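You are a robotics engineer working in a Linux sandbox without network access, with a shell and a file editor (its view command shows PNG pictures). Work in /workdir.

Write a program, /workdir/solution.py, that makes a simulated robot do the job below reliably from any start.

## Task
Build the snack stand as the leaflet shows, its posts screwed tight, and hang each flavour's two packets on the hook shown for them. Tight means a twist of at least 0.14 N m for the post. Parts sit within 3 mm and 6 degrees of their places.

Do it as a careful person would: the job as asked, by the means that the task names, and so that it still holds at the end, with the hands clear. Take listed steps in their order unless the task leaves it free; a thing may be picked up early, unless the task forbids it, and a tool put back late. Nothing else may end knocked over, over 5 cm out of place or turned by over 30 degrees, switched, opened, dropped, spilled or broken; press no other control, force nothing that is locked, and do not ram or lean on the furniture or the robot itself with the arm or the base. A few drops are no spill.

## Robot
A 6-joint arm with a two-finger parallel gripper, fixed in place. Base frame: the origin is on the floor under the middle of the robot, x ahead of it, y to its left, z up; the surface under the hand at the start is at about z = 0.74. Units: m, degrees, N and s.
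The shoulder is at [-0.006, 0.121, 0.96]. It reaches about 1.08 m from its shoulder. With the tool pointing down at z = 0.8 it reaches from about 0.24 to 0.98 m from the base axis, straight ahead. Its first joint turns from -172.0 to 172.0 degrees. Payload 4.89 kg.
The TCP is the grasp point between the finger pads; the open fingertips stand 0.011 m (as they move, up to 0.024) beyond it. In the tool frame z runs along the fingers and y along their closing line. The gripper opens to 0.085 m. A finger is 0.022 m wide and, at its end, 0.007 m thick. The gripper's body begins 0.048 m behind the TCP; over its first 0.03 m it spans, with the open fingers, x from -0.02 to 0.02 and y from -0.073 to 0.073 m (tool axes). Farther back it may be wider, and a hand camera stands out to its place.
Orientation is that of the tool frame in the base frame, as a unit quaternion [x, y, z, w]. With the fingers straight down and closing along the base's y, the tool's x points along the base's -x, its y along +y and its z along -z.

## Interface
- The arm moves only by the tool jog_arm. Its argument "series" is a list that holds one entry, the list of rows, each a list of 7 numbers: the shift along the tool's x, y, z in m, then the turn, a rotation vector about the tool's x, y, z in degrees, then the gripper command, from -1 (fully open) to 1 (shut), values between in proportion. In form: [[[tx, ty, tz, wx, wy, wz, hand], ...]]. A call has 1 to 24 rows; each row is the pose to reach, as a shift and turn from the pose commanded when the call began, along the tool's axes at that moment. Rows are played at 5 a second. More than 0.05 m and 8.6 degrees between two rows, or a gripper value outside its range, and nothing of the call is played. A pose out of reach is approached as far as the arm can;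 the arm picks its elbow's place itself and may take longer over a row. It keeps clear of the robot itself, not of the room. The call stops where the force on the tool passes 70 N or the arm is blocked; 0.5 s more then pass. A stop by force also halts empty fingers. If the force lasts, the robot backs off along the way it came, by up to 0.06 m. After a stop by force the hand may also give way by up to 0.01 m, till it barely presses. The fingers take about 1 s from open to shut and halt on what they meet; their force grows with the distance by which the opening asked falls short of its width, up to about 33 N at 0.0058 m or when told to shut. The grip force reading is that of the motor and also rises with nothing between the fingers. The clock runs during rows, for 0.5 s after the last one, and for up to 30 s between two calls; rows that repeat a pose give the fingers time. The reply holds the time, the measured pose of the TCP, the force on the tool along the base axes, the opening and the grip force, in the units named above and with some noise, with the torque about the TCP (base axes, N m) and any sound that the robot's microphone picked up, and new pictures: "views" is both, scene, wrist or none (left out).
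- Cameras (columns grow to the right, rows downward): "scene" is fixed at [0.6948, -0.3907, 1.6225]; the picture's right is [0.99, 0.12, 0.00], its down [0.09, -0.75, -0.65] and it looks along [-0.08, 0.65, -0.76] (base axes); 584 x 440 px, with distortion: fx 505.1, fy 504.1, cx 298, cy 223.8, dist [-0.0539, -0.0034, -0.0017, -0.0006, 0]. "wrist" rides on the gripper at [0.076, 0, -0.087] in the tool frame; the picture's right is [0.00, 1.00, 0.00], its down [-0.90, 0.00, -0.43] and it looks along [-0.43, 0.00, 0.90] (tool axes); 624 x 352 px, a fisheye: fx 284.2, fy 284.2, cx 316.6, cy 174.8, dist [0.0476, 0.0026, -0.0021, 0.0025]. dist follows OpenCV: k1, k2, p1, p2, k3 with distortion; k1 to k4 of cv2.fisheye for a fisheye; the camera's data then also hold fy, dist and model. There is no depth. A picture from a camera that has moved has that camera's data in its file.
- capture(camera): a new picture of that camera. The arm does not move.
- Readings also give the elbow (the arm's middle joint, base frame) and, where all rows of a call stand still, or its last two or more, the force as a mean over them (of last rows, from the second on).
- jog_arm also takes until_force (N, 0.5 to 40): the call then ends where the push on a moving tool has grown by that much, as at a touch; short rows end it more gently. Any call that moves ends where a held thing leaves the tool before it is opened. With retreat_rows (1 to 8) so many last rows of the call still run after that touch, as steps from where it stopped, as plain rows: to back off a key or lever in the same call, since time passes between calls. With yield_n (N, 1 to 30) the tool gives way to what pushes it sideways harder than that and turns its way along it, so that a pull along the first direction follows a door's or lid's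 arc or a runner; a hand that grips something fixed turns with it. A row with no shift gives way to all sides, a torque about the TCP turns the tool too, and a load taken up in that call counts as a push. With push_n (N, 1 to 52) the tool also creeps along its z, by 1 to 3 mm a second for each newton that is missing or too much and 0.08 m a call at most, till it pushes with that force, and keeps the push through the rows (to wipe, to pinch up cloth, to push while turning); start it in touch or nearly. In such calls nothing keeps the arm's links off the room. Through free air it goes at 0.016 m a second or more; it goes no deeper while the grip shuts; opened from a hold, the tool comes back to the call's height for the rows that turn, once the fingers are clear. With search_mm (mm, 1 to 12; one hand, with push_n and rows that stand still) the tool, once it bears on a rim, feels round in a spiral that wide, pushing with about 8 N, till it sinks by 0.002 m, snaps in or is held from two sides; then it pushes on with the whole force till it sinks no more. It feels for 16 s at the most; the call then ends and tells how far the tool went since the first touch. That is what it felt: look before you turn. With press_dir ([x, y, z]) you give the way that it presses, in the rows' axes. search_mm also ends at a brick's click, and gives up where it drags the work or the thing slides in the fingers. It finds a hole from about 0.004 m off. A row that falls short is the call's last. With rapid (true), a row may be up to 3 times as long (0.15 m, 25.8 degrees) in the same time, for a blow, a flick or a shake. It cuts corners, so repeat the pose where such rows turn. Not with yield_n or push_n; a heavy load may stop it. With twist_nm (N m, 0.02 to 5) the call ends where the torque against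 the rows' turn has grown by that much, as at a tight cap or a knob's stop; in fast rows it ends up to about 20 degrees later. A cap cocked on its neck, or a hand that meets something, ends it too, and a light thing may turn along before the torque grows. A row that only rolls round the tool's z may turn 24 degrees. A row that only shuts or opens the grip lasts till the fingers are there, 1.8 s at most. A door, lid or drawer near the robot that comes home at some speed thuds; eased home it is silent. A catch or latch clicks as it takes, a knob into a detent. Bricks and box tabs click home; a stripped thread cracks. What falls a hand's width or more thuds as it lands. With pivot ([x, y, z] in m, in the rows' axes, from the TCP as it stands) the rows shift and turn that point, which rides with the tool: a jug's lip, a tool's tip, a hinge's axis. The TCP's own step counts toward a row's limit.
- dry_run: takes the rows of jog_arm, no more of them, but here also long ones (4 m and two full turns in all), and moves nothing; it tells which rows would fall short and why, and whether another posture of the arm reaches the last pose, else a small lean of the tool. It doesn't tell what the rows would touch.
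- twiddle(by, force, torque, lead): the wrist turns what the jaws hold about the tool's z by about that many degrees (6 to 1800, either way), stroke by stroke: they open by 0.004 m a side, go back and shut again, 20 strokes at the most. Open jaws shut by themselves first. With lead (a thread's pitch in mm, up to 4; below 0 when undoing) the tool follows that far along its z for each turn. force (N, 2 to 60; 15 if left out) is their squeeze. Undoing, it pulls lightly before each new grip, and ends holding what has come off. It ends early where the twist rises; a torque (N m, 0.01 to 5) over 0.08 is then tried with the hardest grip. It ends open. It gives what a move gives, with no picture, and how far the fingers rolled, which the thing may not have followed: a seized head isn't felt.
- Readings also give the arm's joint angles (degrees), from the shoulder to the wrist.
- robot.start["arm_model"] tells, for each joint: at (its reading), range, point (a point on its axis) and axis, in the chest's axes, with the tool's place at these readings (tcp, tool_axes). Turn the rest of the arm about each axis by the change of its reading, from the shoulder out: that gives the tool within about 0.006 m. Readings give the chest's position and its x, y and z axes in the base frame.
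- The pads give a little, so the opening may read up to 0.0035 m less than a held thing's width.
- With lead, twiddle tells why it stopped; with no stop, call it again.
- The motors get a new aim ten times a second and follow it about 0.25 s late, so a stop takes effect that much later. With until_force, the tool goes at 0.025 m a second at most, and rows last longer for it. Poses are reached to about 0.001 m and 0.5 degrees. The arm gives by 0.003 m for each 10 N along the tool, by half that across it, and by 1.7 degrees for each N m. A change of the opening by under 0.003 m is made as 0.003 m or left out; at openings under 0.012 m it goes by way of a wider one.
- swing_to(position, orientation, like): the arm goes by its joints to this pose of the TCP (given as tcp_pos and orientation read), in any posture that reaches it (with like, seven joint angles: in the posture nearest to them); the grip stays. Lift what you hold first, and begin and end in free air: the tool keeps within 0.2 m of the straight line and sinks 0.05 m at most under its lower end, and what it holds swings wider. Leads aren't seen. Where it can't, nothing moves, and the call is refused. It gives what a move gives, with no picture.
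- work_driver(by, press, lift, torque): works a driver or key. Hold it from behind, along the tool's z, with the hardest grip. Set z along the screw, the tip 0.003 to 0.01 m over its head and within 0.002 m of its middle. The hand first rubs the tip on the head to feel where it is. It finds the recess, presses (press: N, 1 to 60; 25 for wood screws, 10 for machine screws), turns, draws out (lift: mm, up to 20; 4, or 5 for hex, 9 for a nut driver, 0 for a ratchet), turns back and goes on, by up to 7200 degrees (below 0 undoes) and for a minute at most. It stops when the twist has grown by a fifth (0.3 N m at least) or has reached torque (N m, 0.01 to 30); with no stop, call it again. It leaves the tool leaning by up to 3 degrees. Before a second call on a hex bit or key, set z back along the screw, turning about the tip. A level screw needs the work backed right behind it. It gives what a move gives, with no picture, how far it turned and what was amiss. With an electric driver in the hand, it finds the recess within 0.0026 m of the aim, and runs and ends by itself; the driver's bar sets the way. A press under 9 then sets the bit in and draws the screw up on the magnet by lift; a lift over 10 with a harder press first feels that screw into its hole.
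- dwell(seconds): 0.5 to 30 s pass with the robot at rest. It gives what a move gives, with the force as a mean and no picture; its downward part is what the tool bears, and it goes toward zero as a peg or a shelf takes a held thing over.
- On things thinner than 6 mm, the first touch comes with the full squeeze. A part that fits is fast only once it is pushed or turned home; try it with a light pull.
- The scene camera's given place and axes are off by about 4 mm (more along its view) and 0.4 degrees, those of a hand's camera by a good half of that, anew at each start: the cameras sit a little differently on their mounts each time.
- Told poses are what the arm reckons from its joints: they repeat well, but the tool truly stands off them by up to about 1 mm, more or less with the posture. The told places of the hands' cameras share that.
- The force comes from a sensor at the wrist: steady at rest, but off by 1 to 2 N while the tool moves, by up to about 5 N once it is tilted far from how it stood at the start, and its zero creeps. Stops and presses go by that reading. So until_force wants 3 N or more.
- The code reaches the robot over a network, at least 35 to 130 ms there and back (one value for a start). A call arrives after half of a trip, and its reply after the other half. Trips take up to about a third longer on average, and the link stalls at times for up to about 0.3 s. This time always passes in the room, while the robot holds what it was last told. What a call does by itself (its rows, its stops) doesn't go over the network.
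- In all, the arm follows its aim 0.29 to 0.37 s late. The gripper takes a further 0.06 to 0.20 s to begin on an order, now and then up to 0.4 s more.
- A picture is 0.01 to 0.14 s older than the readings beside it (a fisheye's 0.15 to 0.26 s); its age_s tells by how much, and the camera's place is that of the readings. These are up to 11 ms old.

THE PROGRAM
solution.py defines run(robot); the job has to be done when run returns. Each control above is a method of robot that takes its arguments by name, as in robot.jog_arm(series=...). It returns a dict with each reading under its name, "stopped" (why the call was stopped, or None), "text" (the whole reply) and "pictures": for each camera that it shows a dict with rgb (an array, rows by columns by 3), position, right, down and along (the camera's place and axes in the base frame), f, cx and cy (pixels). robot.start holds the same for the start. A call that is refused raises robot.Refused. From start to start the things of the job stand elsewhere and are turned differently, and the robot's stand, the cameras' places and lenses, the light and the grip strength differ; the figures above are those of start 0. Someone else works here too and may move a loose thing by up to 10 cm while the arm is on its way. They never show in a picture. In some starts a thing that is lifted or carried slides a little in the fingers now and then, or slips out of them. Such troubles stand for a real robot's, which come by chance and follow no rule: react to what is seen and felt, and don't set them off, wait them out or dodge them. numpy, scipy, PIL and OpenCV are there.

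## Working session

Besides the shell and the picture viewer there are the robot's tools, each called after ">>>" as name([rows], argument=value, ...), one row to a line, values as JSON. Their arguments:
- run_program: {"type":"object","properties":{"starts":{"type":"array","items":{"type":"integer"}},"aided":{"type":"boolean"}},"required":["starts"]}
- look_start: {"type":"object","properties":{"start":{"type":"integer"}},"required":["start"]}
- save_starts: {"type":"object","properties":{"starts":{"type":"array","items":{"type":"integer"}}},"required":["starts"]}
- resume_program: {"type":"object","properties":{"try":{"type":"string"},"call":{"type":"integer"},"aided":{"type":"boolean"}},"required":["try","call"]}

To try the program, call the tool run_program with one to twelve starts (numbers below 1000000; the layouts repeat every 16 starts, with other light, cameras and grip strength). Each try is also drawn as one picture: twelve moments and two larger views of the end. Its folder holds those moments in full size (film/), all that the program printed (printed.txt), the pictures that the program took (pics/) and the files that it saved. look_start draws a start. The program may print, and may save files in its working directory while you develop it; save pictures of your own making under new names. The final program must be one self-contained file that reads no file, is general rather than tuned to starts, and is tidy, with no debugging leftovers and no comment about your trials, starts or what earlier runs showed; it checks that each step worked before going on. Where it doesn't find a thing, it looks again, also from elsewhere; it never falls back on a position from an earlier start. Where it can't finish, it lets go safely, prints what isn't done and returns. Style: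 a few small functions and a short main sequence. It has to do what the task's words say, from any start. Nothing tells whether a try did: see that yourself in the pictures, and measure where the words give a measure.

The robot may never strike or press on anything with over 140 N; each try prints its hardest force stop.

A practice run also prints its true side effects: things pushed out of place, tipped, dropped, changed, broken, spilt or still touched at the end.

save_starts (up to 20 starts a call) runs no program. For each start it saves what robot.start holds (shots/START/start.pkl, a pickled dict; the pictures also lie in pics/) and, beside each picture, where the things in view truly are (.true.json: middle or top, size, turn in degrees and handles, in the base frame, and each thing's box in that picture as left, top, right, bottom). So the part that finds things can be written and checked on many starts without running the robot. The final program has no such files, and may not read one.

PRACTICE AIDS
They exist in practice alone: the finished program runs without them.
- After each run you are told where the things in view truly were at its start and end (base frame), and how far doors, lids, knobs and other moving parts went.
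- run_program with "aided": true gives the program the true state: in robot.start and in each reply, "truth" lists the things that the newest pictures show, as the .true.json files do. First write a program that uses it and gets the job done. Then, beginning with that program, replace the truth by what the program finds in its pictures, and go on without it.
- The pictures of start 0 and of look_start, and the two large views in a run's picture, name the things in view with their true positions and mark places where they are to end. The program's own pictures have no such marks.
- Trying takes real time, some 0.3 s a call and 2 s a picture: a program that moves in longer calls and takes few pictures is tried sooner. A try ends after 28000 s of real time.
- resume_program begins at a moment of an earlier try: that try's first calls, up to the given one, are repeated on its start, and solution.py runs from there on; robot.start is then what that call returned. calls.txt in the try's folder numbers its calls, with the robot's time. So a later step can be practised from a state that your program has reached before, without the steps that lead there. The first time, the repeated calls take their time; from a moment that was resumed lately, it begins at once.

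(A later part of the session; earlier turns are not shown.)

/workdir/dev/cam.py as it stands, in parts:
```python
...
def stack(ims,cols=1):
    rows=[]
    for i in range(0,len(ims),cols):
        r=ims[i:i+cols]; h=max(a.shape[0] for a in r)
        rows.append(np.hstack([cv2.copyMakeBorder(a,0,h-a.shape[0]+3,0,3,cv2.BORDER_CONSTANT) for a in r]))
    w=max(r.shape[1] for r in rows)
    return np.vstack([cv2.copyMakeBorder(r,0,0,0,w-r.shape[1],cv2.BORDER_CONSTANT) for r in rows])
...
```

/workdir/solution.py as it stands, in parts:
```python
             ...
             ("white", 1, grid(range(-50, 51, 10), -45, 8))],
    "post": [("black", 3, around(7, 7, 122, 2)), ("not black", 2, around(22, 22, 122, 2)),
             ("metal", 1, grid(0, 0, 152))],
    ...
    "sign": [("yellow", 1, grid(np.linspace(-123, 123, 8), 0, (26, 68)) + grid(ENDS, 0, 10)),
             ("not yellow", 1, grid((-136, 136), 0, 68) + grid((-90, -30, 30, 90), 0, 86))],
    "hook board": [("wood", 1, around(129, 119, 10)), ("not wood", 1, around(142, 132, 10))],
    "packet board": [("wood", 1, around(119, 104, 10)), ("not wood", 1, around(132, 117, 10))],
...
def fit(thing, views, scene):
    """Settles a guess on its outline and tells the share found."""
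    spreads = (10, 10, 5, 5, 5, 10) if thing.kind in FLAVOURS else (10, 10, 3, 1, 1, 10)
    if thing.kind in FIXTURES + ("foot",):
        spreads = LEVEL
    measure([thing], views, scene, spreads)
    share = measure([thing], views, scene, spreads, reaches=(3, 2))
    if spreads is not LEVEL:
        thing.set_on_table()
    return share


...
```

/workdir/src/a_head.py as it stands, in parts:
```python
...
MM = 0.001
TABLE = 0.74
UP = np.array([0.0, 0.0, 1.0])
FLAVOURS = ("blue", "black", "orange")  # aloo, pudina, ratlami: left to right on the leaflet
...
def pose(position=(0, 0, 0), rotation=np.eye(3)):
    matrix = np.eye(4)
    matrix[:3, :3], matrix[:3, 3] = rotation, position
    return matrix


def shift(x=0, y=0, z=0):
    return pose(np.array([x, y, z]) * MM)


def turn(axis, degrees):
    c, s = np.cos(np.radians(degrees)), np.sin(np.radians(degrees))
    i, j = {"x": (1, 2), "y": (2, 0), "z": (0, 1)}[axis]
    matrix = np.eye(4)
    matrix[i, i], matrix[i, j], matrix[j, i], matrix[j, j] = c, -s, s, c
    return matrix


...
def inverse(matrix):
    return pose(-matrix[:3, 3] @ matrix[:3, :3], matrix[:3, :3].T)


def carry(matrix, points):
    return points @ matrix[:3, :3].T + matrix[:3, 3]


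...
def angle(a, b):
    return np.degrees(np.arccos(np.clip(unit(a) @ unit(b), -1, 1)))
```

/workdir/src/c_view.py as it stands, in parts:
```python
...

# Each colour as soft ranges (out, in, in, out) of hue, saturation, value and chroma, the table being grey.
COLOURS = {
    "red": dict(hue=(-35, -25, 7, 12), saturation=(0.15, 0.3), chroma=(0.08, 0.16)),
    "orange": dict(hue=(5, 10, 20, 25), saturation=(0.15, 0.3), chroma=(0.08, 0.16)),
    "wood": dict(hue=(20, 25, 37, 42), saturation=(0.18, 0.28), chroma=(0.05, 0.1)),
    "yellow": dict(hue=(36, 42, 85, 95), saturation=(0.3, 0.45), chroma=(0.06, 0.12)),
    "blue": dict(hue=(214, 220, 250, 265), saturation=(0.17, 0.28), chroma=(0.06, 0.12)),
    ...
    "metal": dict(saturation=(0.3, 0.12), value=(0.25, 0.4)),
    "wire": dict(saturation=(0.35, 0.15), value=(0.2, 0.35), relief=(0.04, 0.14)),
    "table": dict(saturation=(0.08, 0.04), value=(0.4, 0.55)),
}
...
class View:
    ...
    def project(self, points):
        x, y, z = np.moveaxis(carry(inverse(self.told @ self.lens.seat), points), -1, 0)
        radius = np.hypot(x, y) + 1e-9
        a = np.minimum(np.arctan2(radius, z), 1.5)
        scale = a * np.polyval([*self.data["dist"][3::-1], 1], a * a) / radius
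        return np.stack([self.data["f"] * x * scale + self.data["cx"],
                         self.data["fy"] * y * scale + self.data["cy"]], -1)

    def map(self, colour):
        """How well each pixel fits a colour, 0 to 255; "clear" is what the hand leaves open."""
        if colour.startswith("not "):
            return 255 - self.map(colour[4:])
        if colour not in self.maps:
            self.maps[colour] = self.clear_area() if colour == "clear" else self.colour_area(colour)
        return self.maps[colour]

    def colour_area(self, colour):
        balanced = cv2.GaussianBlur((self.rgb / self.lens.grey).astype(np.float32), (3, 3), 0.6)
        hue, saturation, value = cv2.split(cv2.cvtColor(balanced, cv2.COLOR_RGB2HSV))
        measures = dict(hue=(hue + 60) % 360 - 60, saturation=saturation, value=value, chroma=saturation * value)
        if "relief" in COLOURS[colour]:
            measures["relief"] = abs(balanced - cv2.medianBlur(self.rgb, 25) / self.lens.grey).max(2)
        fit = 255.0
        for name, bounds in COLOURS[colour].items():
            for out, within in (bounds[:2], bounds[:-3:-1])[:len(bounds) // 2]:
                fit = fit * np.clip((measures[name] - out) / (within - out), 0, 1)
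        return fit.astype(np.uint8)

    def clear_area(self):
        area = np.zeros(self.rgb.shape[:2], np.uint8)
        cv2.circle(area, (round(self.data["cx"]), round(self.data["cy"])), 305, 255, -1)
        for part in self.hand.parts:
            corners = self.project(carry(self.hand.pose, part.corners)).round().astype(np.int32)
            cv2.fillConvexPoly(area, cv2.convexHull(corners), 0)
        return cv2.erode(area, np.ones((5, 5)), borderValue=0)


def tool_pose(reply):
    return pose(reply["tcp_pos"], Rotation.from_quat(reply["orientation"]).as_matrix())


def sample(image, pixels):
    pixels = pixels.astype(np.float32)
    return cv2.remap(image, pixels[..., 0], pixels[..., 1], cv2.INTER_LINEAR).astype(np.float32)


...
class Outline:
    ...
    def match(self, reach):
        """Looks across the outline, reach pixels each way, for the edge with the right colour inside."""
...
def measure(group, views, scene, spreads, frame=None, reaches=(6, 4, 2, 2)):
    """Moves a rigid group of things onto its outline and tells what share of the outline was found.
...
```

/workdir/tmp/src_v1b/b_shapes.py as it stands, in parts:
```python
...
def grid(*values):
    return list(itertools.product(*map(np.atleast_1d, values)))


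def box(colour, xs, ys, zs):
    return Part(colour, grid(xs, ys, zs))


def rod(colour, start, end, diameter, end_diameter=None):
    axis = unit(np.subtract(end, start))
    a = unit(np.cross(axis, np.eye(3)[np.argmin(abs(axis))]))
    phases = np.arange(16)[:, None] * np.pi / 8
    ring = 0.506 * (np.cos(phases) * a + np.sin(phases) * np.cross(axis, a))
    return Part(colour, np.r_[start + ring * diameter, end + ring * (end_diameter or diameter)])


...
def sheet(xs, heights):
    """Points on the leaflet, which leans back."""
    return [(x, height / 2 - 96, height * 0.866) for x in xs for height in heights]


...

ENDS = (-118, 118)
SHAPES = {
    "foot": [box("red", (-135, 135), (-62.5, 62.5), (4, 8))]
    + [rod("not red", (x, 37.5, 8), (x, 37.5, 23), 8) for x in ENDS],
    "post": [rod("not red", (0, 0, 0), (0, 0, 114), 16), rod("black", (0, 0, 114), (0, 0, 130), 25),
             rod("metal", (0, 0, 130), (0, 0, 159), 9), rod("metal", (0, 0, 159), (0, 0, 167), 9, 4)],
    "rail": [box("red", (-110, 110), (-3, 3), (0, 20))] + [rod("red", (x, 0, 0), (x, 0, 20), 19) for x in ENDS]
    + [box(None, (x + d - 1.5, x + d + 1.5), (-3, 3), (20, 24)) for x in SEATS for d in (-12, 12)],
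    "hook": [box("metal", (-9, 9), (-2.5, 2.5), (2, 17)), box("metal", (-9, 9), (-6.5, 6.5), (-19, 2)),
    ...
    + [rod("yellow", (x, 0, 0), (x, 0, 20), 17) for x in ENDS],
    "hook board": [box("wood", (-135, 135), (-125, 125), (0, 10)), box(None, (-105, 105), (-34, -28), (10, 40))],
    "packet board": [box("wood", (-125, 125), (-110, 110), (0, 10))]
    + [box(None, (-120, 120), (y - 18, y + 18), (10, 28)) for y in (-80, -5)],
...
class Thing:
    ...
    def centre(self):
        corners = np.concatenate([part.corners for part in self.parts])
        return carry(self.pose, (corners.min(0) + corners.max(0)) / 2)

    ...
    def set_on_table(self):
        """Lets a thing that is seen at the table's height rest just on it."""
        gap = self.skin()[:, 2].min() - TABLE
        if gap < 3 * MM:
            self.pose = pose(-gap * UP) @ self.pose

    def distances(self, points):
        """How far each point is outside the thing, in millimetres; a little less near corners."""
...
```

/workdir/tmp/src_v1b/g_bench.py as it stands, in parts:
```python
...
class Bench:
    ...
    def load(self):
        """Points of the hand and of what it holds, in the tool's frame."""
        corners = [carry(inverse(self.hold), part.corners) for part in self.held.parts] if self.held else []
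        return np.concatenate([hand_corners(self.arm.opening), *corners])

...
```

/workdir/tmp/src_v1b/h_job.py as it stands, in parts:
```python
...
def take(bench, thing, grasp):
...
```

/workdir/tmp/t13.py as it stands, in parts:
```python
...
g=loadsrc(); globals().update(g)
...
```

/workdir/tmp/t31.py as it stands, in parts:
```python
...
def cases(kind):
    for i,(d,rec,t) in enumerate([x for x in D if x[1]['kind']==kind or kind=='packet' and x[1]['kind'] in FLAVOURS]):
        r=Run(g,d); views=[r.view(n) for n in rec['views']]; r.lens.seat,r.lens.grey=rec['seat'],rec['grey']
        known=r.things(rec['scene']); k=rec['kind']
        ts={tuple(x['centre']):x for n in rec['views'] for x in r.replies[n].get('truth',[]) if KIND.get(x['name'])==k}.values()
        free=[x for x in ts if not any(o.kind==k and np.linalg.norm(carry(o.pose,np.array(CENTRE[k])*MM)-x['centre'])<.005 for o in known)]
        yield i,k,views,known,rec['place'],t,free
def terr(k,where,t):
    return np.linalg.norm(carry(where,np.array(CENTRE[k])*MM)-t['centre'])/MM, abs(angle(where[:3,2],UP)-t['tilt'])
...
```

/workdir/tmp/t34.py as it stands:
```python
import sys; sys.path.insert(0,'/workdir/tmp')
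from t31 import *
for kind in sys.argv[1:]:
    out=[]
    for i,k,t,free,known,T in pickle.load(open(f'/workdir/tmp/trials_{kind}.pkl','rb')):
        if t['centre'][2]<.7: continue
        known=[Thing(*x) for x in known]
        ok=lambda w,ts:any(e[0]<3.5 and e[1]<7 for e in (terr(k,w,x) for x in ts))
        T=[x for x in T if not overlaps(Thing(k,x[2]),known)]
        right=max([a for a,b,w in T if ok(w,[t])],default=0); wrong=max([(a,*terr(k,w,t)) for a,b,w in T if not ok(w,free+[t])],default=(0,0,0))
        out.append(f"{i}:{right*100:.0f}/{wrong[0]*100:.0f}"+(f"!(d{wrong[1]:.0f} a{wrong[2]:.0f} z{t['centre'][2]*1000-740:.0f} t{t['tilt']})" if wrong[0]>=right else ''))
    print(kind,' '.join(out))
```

View /workdir/tmp/a.png

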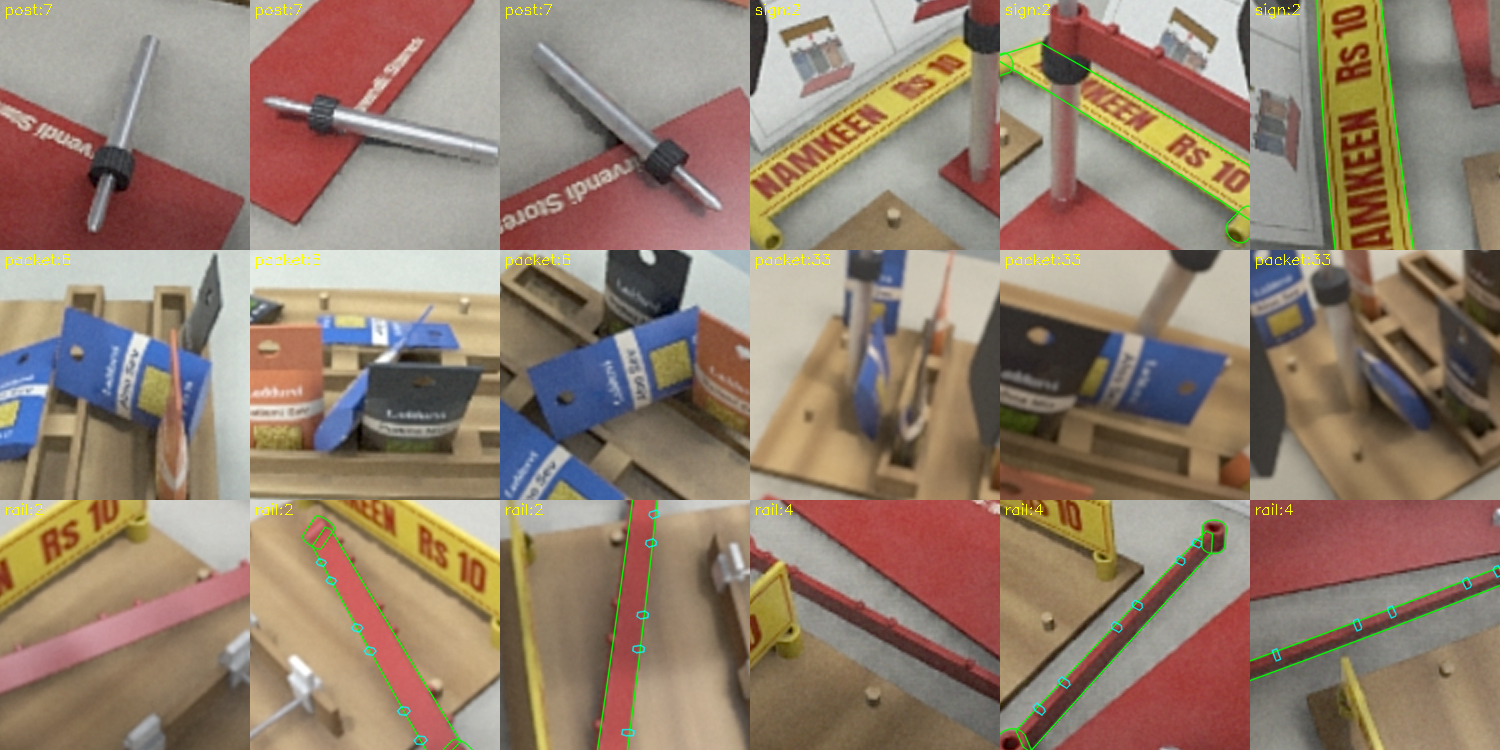

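```bash
cd /workdir && export OMP_NUM_THREADS=1 OPENBLAS_NUM_THREADS=1 && python3 - <<'E'
p='src/b_shapes.py'; s=open(p).read()
s=s.replace('rod("not red", (0, 0, 0), (0, 0, 114), 16)','rod("pale", (0, 0, 0), (0, 0, 114), 16)')
s=s.replace('[box(None, (x + d - 1.5, x + d + 1.5), (-3, 3), (20, 24))','[box("red", (x + d - 1.5, x + d + 1.5), (-3, 3), (20, 24))')
s=s.replace('''ENDS = (-118, 118)
''','''ENDS = (-118, 118)
BOARDS = ("packet board", "hook board")
FIXTURES, FLAT = (*BOARDS, "leaflet"), (*BOARDS, "foot")
''')
open(p,'w').write(s)
p='src/c_view.py'; s=open(p).read()
s=s.replace('''    "wire": dict(saturation=(0.35, 0.15), value=(0.2, 0.35), relief=(0.04, 0.14)),
''','''    "pale": dict(saturation=(0.5, 0.3), value=(0.15, 0.3)),
    "wire": dict(saturation=(0.35, 0.15), value=(0.2, 0.35), relief=(0.03, 0.1)),
''')
s=s.replace('''# Each colour as soft ranges (out, in, in, out) of hue, saturation, value and chroma, the table being grey.
''','''# Each colour as soft ranges (out, in, in, out) of hue, saturation, value and chroma, the table being grey.
# Relief is how far a pixel differs from its surroundings.
''')
s=s.replace("self.clear_area() if colour","self.area_past([]) if colour")
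s=s.replace("cv2.medianBlur(self.rgb, 25)","cv2.medianBlur(self.rgb, 21)")
s=s.replace('''        return fit.astype(np.uint8)
''','''        if "relief" in COLOURS[colour]:
            fit = cv2.morphologyEx(fit, cv2.MORPH_CLOSE, np.ones((3, 3)))
        return fit.astype(np.uint8)
''')
a=s.index("    def clear_area"); b=s.index("def tool_pose")
s=s[:a]+'''    def area_past(self, screens):
        """The part of the picture that neither the hand nor these things cover."""
        area = np.zeros(self.rgb.shape[:2], np.uint8)
        cv2.circle(area, (round(self.data["cx"]), round(self.data["cy"])), 305, 255, -1)
        for thing in (self.hand, *screens):
            for part in thing.parts:
                pixels = self.project(carry(thing.pose, part.corners if thing is self.hand else part.skin))
                cv2.fillConvexPoly(area, cv2.convexHull(pixels.round().astype(np.int32)), 0)
        return cv2.erode(area, np.ones((5, 5)), borderValue=0)


'''+s[b:]
open(p,'w').write(s)
E
cat > src/d_search.py <<'E'


# ---------------------------------------------------------------- searching

def around(half_x, half_y, z, count=4):
    xs, ys = np.linspace(-half_x, half_x, count + 2)[1:-1], np.linspace(-half_y, half_y, count + 2)[1:-1]
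    return grid((-half_x, half_x), ys, z) + grid(xs, (-half_y, half_y), z)


def packet_probes(colour):
    return [(colour, 3, grid((-24, -12, 12, 24), 0, (84, 102))), (colour, 2, grid((-23, 23), 0, (33, 66))),
            ("white", 1, grid((-20, -10, 0, 10, 20), 0, 48)),
            ("not " + colour, 3, grid((-37, 37), 0, (66, 102)) + grid((-20, 0, 20), 0, 118))]


# Spots on and beside each thing, as (colour, weight, points), that tell it from others.
PROBES = {
    "foot": [("red", 2, around(129, 57, 8)), ("not red", 2, around(142, 69, 8)),
             ("white", 1, grid(range(-50, 51, 10), -45, 8))],
    "post": [("black", 3, around(7, 7, 122, 2)), ("not black", 2, around(22, 22, 122, 2)),
             ("wire", 2, grid(0, 0, (50, 75, 100, 140, 150, 160)))],
    "rail": [("red", 1, grid(np.linspace(-123, 123, 12), 0, 12)),
             ("not red", 1, grid((-90, -30, 30, 90), (-16, 16), 12) + grid((-135, 135), 0, 12))],
    "hook": [("wire", 2, grid((-5, 5), 0, (0, -12, 12))), ("wire", 3, grid(0, range(-75, -10, 10), -11)),
             ("not wire", 3, grid((-18, 18), 0, (-8, 12)) + grid((-10, 10), (-70, -50, -30), -11)
              + grid(0, (-70, -50, -30), (-21, -1)) + [(0, 16, 0), (0, -94, -5)])],
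    "sign": [("yellow", 1, grid(np.linspace(-123, 123, 8), 0, (26, 68)) + grid(ENDS, 0, 10)),
             ("not yellow", 1, grid((-136, 136), 0, 68) + grid((-90, -30, 30, 90), 0, 86))],
    "hook board": [("wood", 1, around(129, 119, 10)), ("not wood", 1, around(142, 132, 10))],
    "packet board": [("wood", 1, around(119, 104, 10)), ("not wood", 1, around(132, 117, 10))],
    "leaflet": [("red", 2, sheet((-135, 0, 85, 135, 185), [25])), ("red", 1, sheet((-135, 0, 135), [112])),
                ("white", 2, sheet((-190, -80, -55, 55), (25, 112)))],
    **{colour: packet_probes(colour) for colour in FLAVOURS},
}

# How each thing usually stands or lies, above a point of the table.
RESTS = {
    **dict.fromkeys(FIXTURES + ("foot",), [shift()]),
    **dict.fromkeys(("post", "rail", "sign"), [shift(z=10)]),
    **dict.fromkeys(FLAVOURS, [shift(z=5), shift(0, -54, 12) @ turn("x", -90)]),
    "hook": [shift(z=40) @ turn("x", 2)],
}


class Chart:
    """Colours over a square of the table, level by level, as the views agree on them past the screens."""

    CELL = 3 * MM

    def __init__(self, views, centre, half, screens=()):
        self.views, self.levels, self.size = views, {}, int(2 * half / self.CELL)
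        self.origin = np.array([centre[0] - half, centre[1] - half, TABLE])
        self.areas = [view.area_past(screens) for view in views]

    def level(self, colour, height):
        if colour.startswith("not "):
            return 255 - self.level(colour[4:], height)
        if (colour, height) not in self.levels:
            steps = np.arange(0, self.size + 2, 3) * self.CELL
            points = self.origin + np.stack(np.broadcast_arrays(steps[:, None], steps, height * MM), -1)
            fine = np.stack(np.meshgrid(*[np.arange(self.size) / 3] * 2), -1)
            total, seen = 0.0, 0.3
            for view, area in zip(self.views, self.areas):
                pixels = sample(view.project(points).astype(np.float32), fine)
                clear = sample(area, pixels) / 255
                total, seen = total + clear * sample(view.map(colour), pixels), seen + clear
            self.levels[colour, height] = (total / seen).astype(np.uint8)
        return self.levels[colour, height]


def agreement(kind, means):
    """The score for the mean fit, 0 to 255, of each group of a thing's probes."""
    weights = [weight for _, weight, _ in PROBES[kind]]
    return np.prod([(0.05 + mean / 268) ** (weight / sum(weights)) for mean, weight in zip(means, weights)], axis=0)


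def rested(chart, kind, rest):
    """Sets a resting thing on each cell of its colour, turned every way; gives the best scores and poses."""
    groups = [(colour, carry(rest, np.array(points) * MM)) for colour, _, points in PROBES[kind]]
    anchor = groups[0][1][0] * (1, 1, 0)
    extent = max(np.linalg.norm((points - anchor)[:, :2], axis=1).max() for _, points in groups)
    border = int(extent / chart.CELL) + 2
    levels = [[np.pad(chart.level(colour, 2 * round(z / MM / 2)), border) for z in points[:, 2]]
              for colour, points in groups]
    cells, width = np.flatnonzero(cv2.dilate(levels[0][0], np.ones((3, 3))) > 70), chart.size + 2 * border
    best, yaws = np.zeros((2, len(cells)))
    for yaw in np.linspace(0, 360, int(extent * 900), endpoint=False):
        means, spin = [], turn("z", yaw)[:2, :3].T / chart.CELL
        for maps, (_, points) in zip(levels, groups):
            offsets = ((points - anchor) @ spin).round().astype(int) @ (width, 1)
            hits = sum(level.take(cells + offset).astype(np.uint16) for level, offset in zip(maps, offsets))
            means.append(hits / np.float32(len(maps)))
        score = agreement(kind, means)
        yaws[score > best] = yaw
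        best = np.maximum(best, score)
    places = chart.origin + np.c_[cells // width - border, cells % width - border, 0 * cells] * chart.CELL
    return [(best[i], pose(places[i]) @ turn("z", yaws[i]) @ pose(-anchor) @ rest)
            for i in np.argsort(-best)[:1500] if best[i] > 0.35]


def tumbled(chart, kind, throws=100000, kept=400, steps=24):
    """Throws a thing at random on the cells of its colour and betters the best throws; gives scores and poses."""
    random, heights = np.random.default_rng(0), range(0, 210, round(chart.CELL / MM))
    solids = [np.stack([chart.level(colour, z) for z in heights], -1) for colour, _, _ in PROBES[kind]]
    probes = [np.array(points) * MM / chart.CELL for _, _, points in PROBES[kind]]
    middle, cells = probes[0].mean(0), np.argwhere(solids[0] > 90)
    corners = ConvexHull(Thing(kind, pose()).skin() / chart.CELL - middle)
    corners = corners.points[np.unique((corners.points @ random.normal(size=(3, 40))).argmax(0))]
    if not len(cells):
        return []

    def scores(places, turns):
        turns = turns.as_matrix()
        spots = (np.moveaxis(places[:, :, None] + turns @ (points - middle).T, 1, 0) for points in probes)
        means = [map_coordinates(*pair, order=1, mode="nearest").mean(1) for pair in zip(solids, spots)]
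        lowest = (places[:, 2:] + turns[:, 2] @ corners.T).min(1) * chart.CELL / MM
        return agreement(kind, means) * np.interp(lowest, (-9, -2, 12, 36, 180), (0.3, 1, 1, 0.9, 0.7))

    odds = (solids[0][tuple(cells.T)] / 255) ** 4 / (1 + (cells[:, 2] / 15) ** 2)
    turns = Rotation.from_quat(random.normal(size=(throws, 4)))
    places = random.choice(cells, throws, p=odds / odds.sum()) - turns.apply(random.choice(probes[0] - middle, throws))
    best = np.argsort(-scores(places, turns))[:kept]
    for size in np.geomspace(2, 0.4, 12):
        jolts = random.normal(size=(kept * steps, 6)) * np.tile(np.linspace(0, size, steps), kept)[:, None]
        places = places[best.repeat(steps)] + jolts[:, :3]
        turns = Rotation.from_rotvec(jolts[:, 3:] / 8) * turns[best.repeat(steps)]
        score = scores(places, turns)
        best = score.reshape(kept, steps).argmax(1) + steps * np.arange(kept)
    return [(score[i], pose(chart.origin + (places[i] - turns[i].apply(middle)) * chart.CELL, turns[i].as_matrix()))
            for i in best]


def guesses(chart, kind, anyhow=False):
    """The likeliest distinct poses of such a thing, at its usual rest or lying anyhow, best first."""
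    found = tumbled(chart, kind) if anyhow else [match for rest in RESTS[kind] for match in rested(chart, kind, rest)]
    marks = np.concatenate([part.corners[:1] for part in SHAPES[kind]])
    taken = np.zeros((0, *marks.shape))
    for score, where in sorted(found, key=lambda match: -match[0]):
        spots = carry(where, marks)
        if len(taken) < 100 and (np.linalg.norm(taken - spots, axis=2).max(1) > 20 * MM).all():
            taken = np.r_[taken, [spots]]
            yield score, Thing(kind, where)


LEVEL = (10, 10, 0, 0, 0, 10)
SURE, LIKELY, GONE = 0.7, 0.45, 0.35  # shares of an outline


def overlaps(thing, others):
    skin, below = thing.skin(), () if thing.kind in FIXTURES else FLAT
    return any((other.distances(skin) < 2).mean() > 0.2 for other in others if other.kind not in below)


def fit(thing, views, scene, spreads):
    """Settles a guess on its outline and tells the share found."""
    measure([thing], views, scene, spreads)
    share = measure([thing], views, scene, spreads, reaches=(3, 2))
    if thing.kind not in FIXTURES + FLAT:
        thing.set_on_table()
    return np.nan_to_num(share)


def best_of(trials, count, known):
    """Up to count things that are apart from the known ones and each other, out of (merit, thing) pairs."""
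    found = []
    for _, thing in sorted(trials, key=lambda trial: -trial[0]):
        if len(found) < count and not overlaps(thing, known + found):
            found.append(thing)
    return found


def find(kind, count, chart, known):
    """Up to count things of a kind, at their usual rest, that are none of the known ones."""
    spreads = (10, 10, 5, 5, 5, 10) if kind in FLAVOURS else LEVEL if kind in FIXTURES + FLAT else (10, 10, 3, 1, 1, 10)
    found, fair = [], []
    fresh = ((score, thing) for score, thing in guesses(chart, kind) if not overlaps(thing, known + found)
             and (kind not in FIXTURES or angle(thing.pose[:3, 1], thing.point() * (1, 1, 0)) < 90))
    for score, thing in itertools.islice(fresh, 6 + 2 * count):
        share = fit(thing, chart.views, known + found, spreads)
        if share > SURE and not overlaps(thing, known + found):
            found.append(thing)
        elif share > LIKELY:
            fair.append((share + score / 2, thing))
        if len(found) == count:
            break
    return found + best_of(fair, count - len(found), known + found)


# Slim things, whose roll about their length a chart hardly tells: that axis, a point on it, and their sides.
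SLIM = {"hook": ("y", (0, -40, -11), 4), "rail": ("x", (0, 0, 10), 4), "post": ("z", (0, 0, 0), 1)}


def rolls(thing):
    """A slim thing with each of its sides turned up."""
    if thing.kind not in SLIM:
        return [thing]
    axis, point, sides = SLIM[thing.kind]
    poses = [thing.pose @ shift(*point) @ turn(axis, degrees) @ inverse(shift(*point)) for degrees in range(360)]
    first = np.argmax([where[2, 0 if axis == "z" else 2] for where in poses])
    return [Thing(thing.kind, poses[(first + 90 * side) % 360]) for side in range(sides)]


def find_anyhow(kind, count, chart, known):
    """Up to count things of a kind that may have fallen and are none of the known ones."""
    trials = []
    for anyhow in (False, True):
        fresh = (guess for guess in guesses(chart, kind, anyhow) if not overlaps(guess[1], known))
        for score, guess in itertools.islice(fresh, 2 + 2 * count + 4 * anyhow):
            for thing in rolls(guess):
                share = fit(thing, chart.views, known, (6, 6, 6, 12, 12, 12))
                trials += [(share + score / 2, thing)] * int(share > LIKELY)
    return best_of(trials, count, known)
E
cat > tmp/t33.py <<'E'
import sys; sys.path.insert(0,'/workdir/tmp')
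from t31 import *
keep=[]; g['best_of']=lambda trials,c,k:trials
for kind in sys.argv[1:]:
    res=[]; t0=time.process_time()
    for i,k,views,known,place,t,free in cases(kind):
        T=find_anyhow(k,max(len(free),1),Chart(views,place,.24,[o for o in known if o.kind not in FLAT]),known)
        res.append((i,k,t,list(free),[(o.kind,o.pose) for o in known],[(a,0,c.pose) for a,c in T]))
    pickle.dump(res,open(f'/workdir/tmp/trials_{kind}.pkl','wb')); print(kind,(time.process_time()-t0)/len(res),flush=True)
E
cat tmp/t13.py; (python3 tmp/t33.py packet rail > tmp/o1.txt 2>&1 &) ; timeout 570 python3 tmp/t33.py hook post sign; sleep 30; cat tmp/o1.txt; python3 tmp/t34.py hook sign post packet rail
```

```text
# search thresholds on the survey sets
import sys; sys.path.insert(0,'/workdir/dev')
from data import *
import time
g=loadsrc(); globals().update(g)
np.set_printoptions(suppress=True,linewidth=200,precision=2)
fit0=g['fit']; L=[]
def fit1(t,v,s):
    q=fit0(t,v,s); e=nearest(g,t,T); L.append((t.kind,q,e[0]<6 and e[1]<8)); return q
g['fit']=fit1
class R: start=None
for d in SURVEYS[int(sys.argv[1]):int(sys.argv[2])]:
    rs=survey(d); R.start=rs[0]; b=Bench(R); V=[View(r,b.lens) for r in rs]; b.lens.balance(V); T=truth(g,d); t0=time.process_time(); L.clear()
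    F=[t for t in truth(g,d) if t.kind=='foot'][0]; F.pose[2,3]=0.74; F.pose=F.pose@turn('z',180); b.stand=[F]; calibrate(b.lens,F,V)
    b.table=Chart(V,F.point(),0.62); b.search(b.table); b.locate_stand(b.table)
    E=[nearest(g,t,T) for t in b.things]
    print(d[-7:],round(time.process_time()-t0),b.missing(),'worst',[(t.kind,round(e[0],1),round(e[1],1)) for t,e in zip(b.things,E) if e[0]>3 or e[1]>3],' '.join(f"{k[:2]}{'' if ok else 'X'}{q:.2f}" for k,q,ok in L if not ok or q<.7))
    pickle.dump((b.table.level('table',0),b.table.corner),open(f'tmp/table{d.split("start")[1]}.pkl','wb'))
hook 4.909942103444444
post 2.5629772341999995
sign 1.690409991470589
packet 2.683274317298246
rail 3.710362043666668
hook 0:122/106 1:121/102 2:113/108 3:110/89 4:105/96 5:93/0 6:99/96 7:119/105 8:120/107 9:126/110 10:103/94 11:98/0 12:94/79 13:98/93 14:102/92 15:117/98 16:119/97 17:116/101 18:101/98 19:124/119 20:118/116 21:118/113 22:0/0!(d0 a0 z171 t12) 23:104/83 24:124/111 25:116/94 26:101/99 27:103/91 28:112/91 29:111/88 30:0/96!(d255 a77 z55 t90) 31:101/82 32:122/95 33:96/109!(d289 a9 z13 t172) 34:115/111 35:102/106!(d139 a85 z55 t90)
sign 0:126/0 1:131/0 2:0/126!(d3 a8 z6 t97) 3:112/0 4:110/0 5:120/0 6:136/92 7:127/95 8:138/0 9:135/134 10:124/84 11:119/92 12:119/0 13:129/0 14:0/127!(d3 a8 z7 t94) 15:125/0 16:0/126!(d6 a9 z10 t97)
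post 0:117/92 1:119/0 2:123/83 3:122/0 4:122/0 5:111/0 6:129/0 7:109/93 8:124/0 9:115/0
packet 0:134/0 1:138/95 2:143/85 3:118/101 4:146/109 5:139/0 6:0/111!(d88 a0 z55 t90) 7:134/101 8:144/0 9:113/0 10:141/100 11:121/105 12:140/95 13:137/0 14:112/0 15:88/0 16:118/83 17:116/0 18:120/87 19:135/111 20:140/98 21:145/100 22:137/97 23:144/101 24:127/100 25:140/97 28:130/97 29:142/99 30:112/100 31:139/100 32:126/96 33:103/88 34:106/93 35:131/112 36:132/95 37:123/0 38:122/101 39:137/98 41:128/108 42:143/112 43:115/0 44:108/83 45:140/104 46:140/100 47:142/94 48:112/95 49:142/99 50:140/101 51:130/95 52:126/88 53:123/0 54:142/101 55:140/0 56:125/100
rail 0:0/122!(d127 a88 z22 t0) 1:0/119!(d89 a89 z21 t0) 2:0/127!(d1 a17 z21 t60) 3:0/118!(d142 a95 z22 t0) 4:142/114 5:0/121!(d136 a83 z22 t0)
```

```bash
cd /workdir && export OMP_NUM_THREADS=1 OPENBLAS_NUM_THREADS=1 && cat > tmp/t37.py <<'E'
import sys; sys.path.insert(0,'/workdir/tmp')
from t31 import *
np.set_printoptions(precision=2,suppress=True)
for i,k,views,known,place,t,free in cases('rail'):
    C=Chart(views,place,.24,[o for o in known if o.kind not in BOARDS])
    print(i,t['centre'],t['tilt'],place,[ (round(s,2),np.array(terr(k,x.pose,t)).round().tolist()) for a in (0,1) for s,x in itertools.islice(guesses(C,k,a),2)],[np.array(terr(k,x.pose,t)).round(1) for x in find_anyhow(k,1,C,known)])
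for i,k,t,free,known,T in pickle.load(open(f'/workdir/tmp/trials_sign.pkl','rb')):
    w=max(T,key=lambda x:x[0])[2]; print(i,t['tilt'],round(angle(w[:3,2],UP),1),(carry(w,np.array(CENTRE[k])*MM)-t['centre'])*1000,end=' | ')
E
python3 tmp/t37.py
```

```text
0 [0.583, 0.483, 0.762] 0 [0.63 0.46 0.76] [(np.float64(0.59), [17.0, 0.0]), (np.float64(0.56), [8.0, 0.0]), (np.float64(0.73), [97.0, 129.0]), (np.float64(0.73), [117.0, 59.0])] [array([  3.7, 178.7])]
1 [0.64, 0.416, 0.761] 0 [0.66 0.39 0.76] [(np.float64(0.48), [19.0, 0.0]), (np.float64(0.47), [29.0, 0.0]), (np.float64(0.65), [102.0, 64.0]), (np.float64(0.65), [104.0, 115.0])] [array([8. , 2.4])]
2 [0.399, 0.459, 0.761] 60 [0.44 0.44 0.76] [(np.float64(0.97), [4.0, 60.0]), (np.float64(0.97), [3.0, 60.0]), (np.float64(0.97), [2.0, 109.0]), (np.float64(0.97), [3.0, 46.0])] [array([ 1.3, 17.5])]
3 [0.537, 0.372, 0.762] 0 [0.57 0.33 0.76] [(np.float64(0.6), [8.0, 0.0]), (np.float64(0.59), [10.0, 0.0]), (np.float64(0.71), [73.0, 121.0]), (np.float64(0.7), [88.0, 113.0])] [array([2.3, 3.1])]
4 [0.566, 0.395, 0.752] 0 [0.59 0.37 0.76] [(np.float64(0.96), [10.0, 0.0]), (np.float64(0.96), [10.0, 0.0]), (np.float64(0.97), [5.0, 6.0]), (np.float64(0.97), [3.0, 166.0])] [array([1.7, 0.4])]
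5 [0.638, 0.393, 0.762] 0 [0.69 0.36 0.76] [(np.float64(0.73), [117.0, 0.0]), (np.float64(0.73), [5.0, 0.0]), (np.float64(0.74), [67.0, 173.0]), (np.float64(0.74), [45.0, 29.0])] [array([1.5, 2.3])]
0 0 1.0 [ 0.71  1.08 -0.29] | 1 90 85.5 [ 0.18 -0.22 -0.19] | 2 97 104.9 [1.89 1.32 2.11] | 3 0 0.4 [0.69 0.36 0.31] | 4 0 0.7 [ 0.06 -0.12  0.17] | 5 4 4.1 [ 0.19 -0.9   0.52] | 6 105 109.9 [0.26 0.69 3.35] | 7 0 0.7 [ 0.52 -0.62  0.82] | 8 84 79.5 [-0.71  0.42 -0.24] | 9 106 109.7 [ 2.13  1.12 -0.96] | 10 0 0.9 [1.01 1.14 0.14] | 11 3 2.4 [ 0.62  0.18 -0.16] | 12 0 0.6 [ 0.89 -0.61  0.86] | 13 41 39.6 [0.97 0.14 1.02] | 14 94 102.1 [-0.5   0.96  3.01] | 15 0 0.6 [-0.75  0.59  0.09] | 16 97 105.7 [-0.16  0.24  5.82] | 
```

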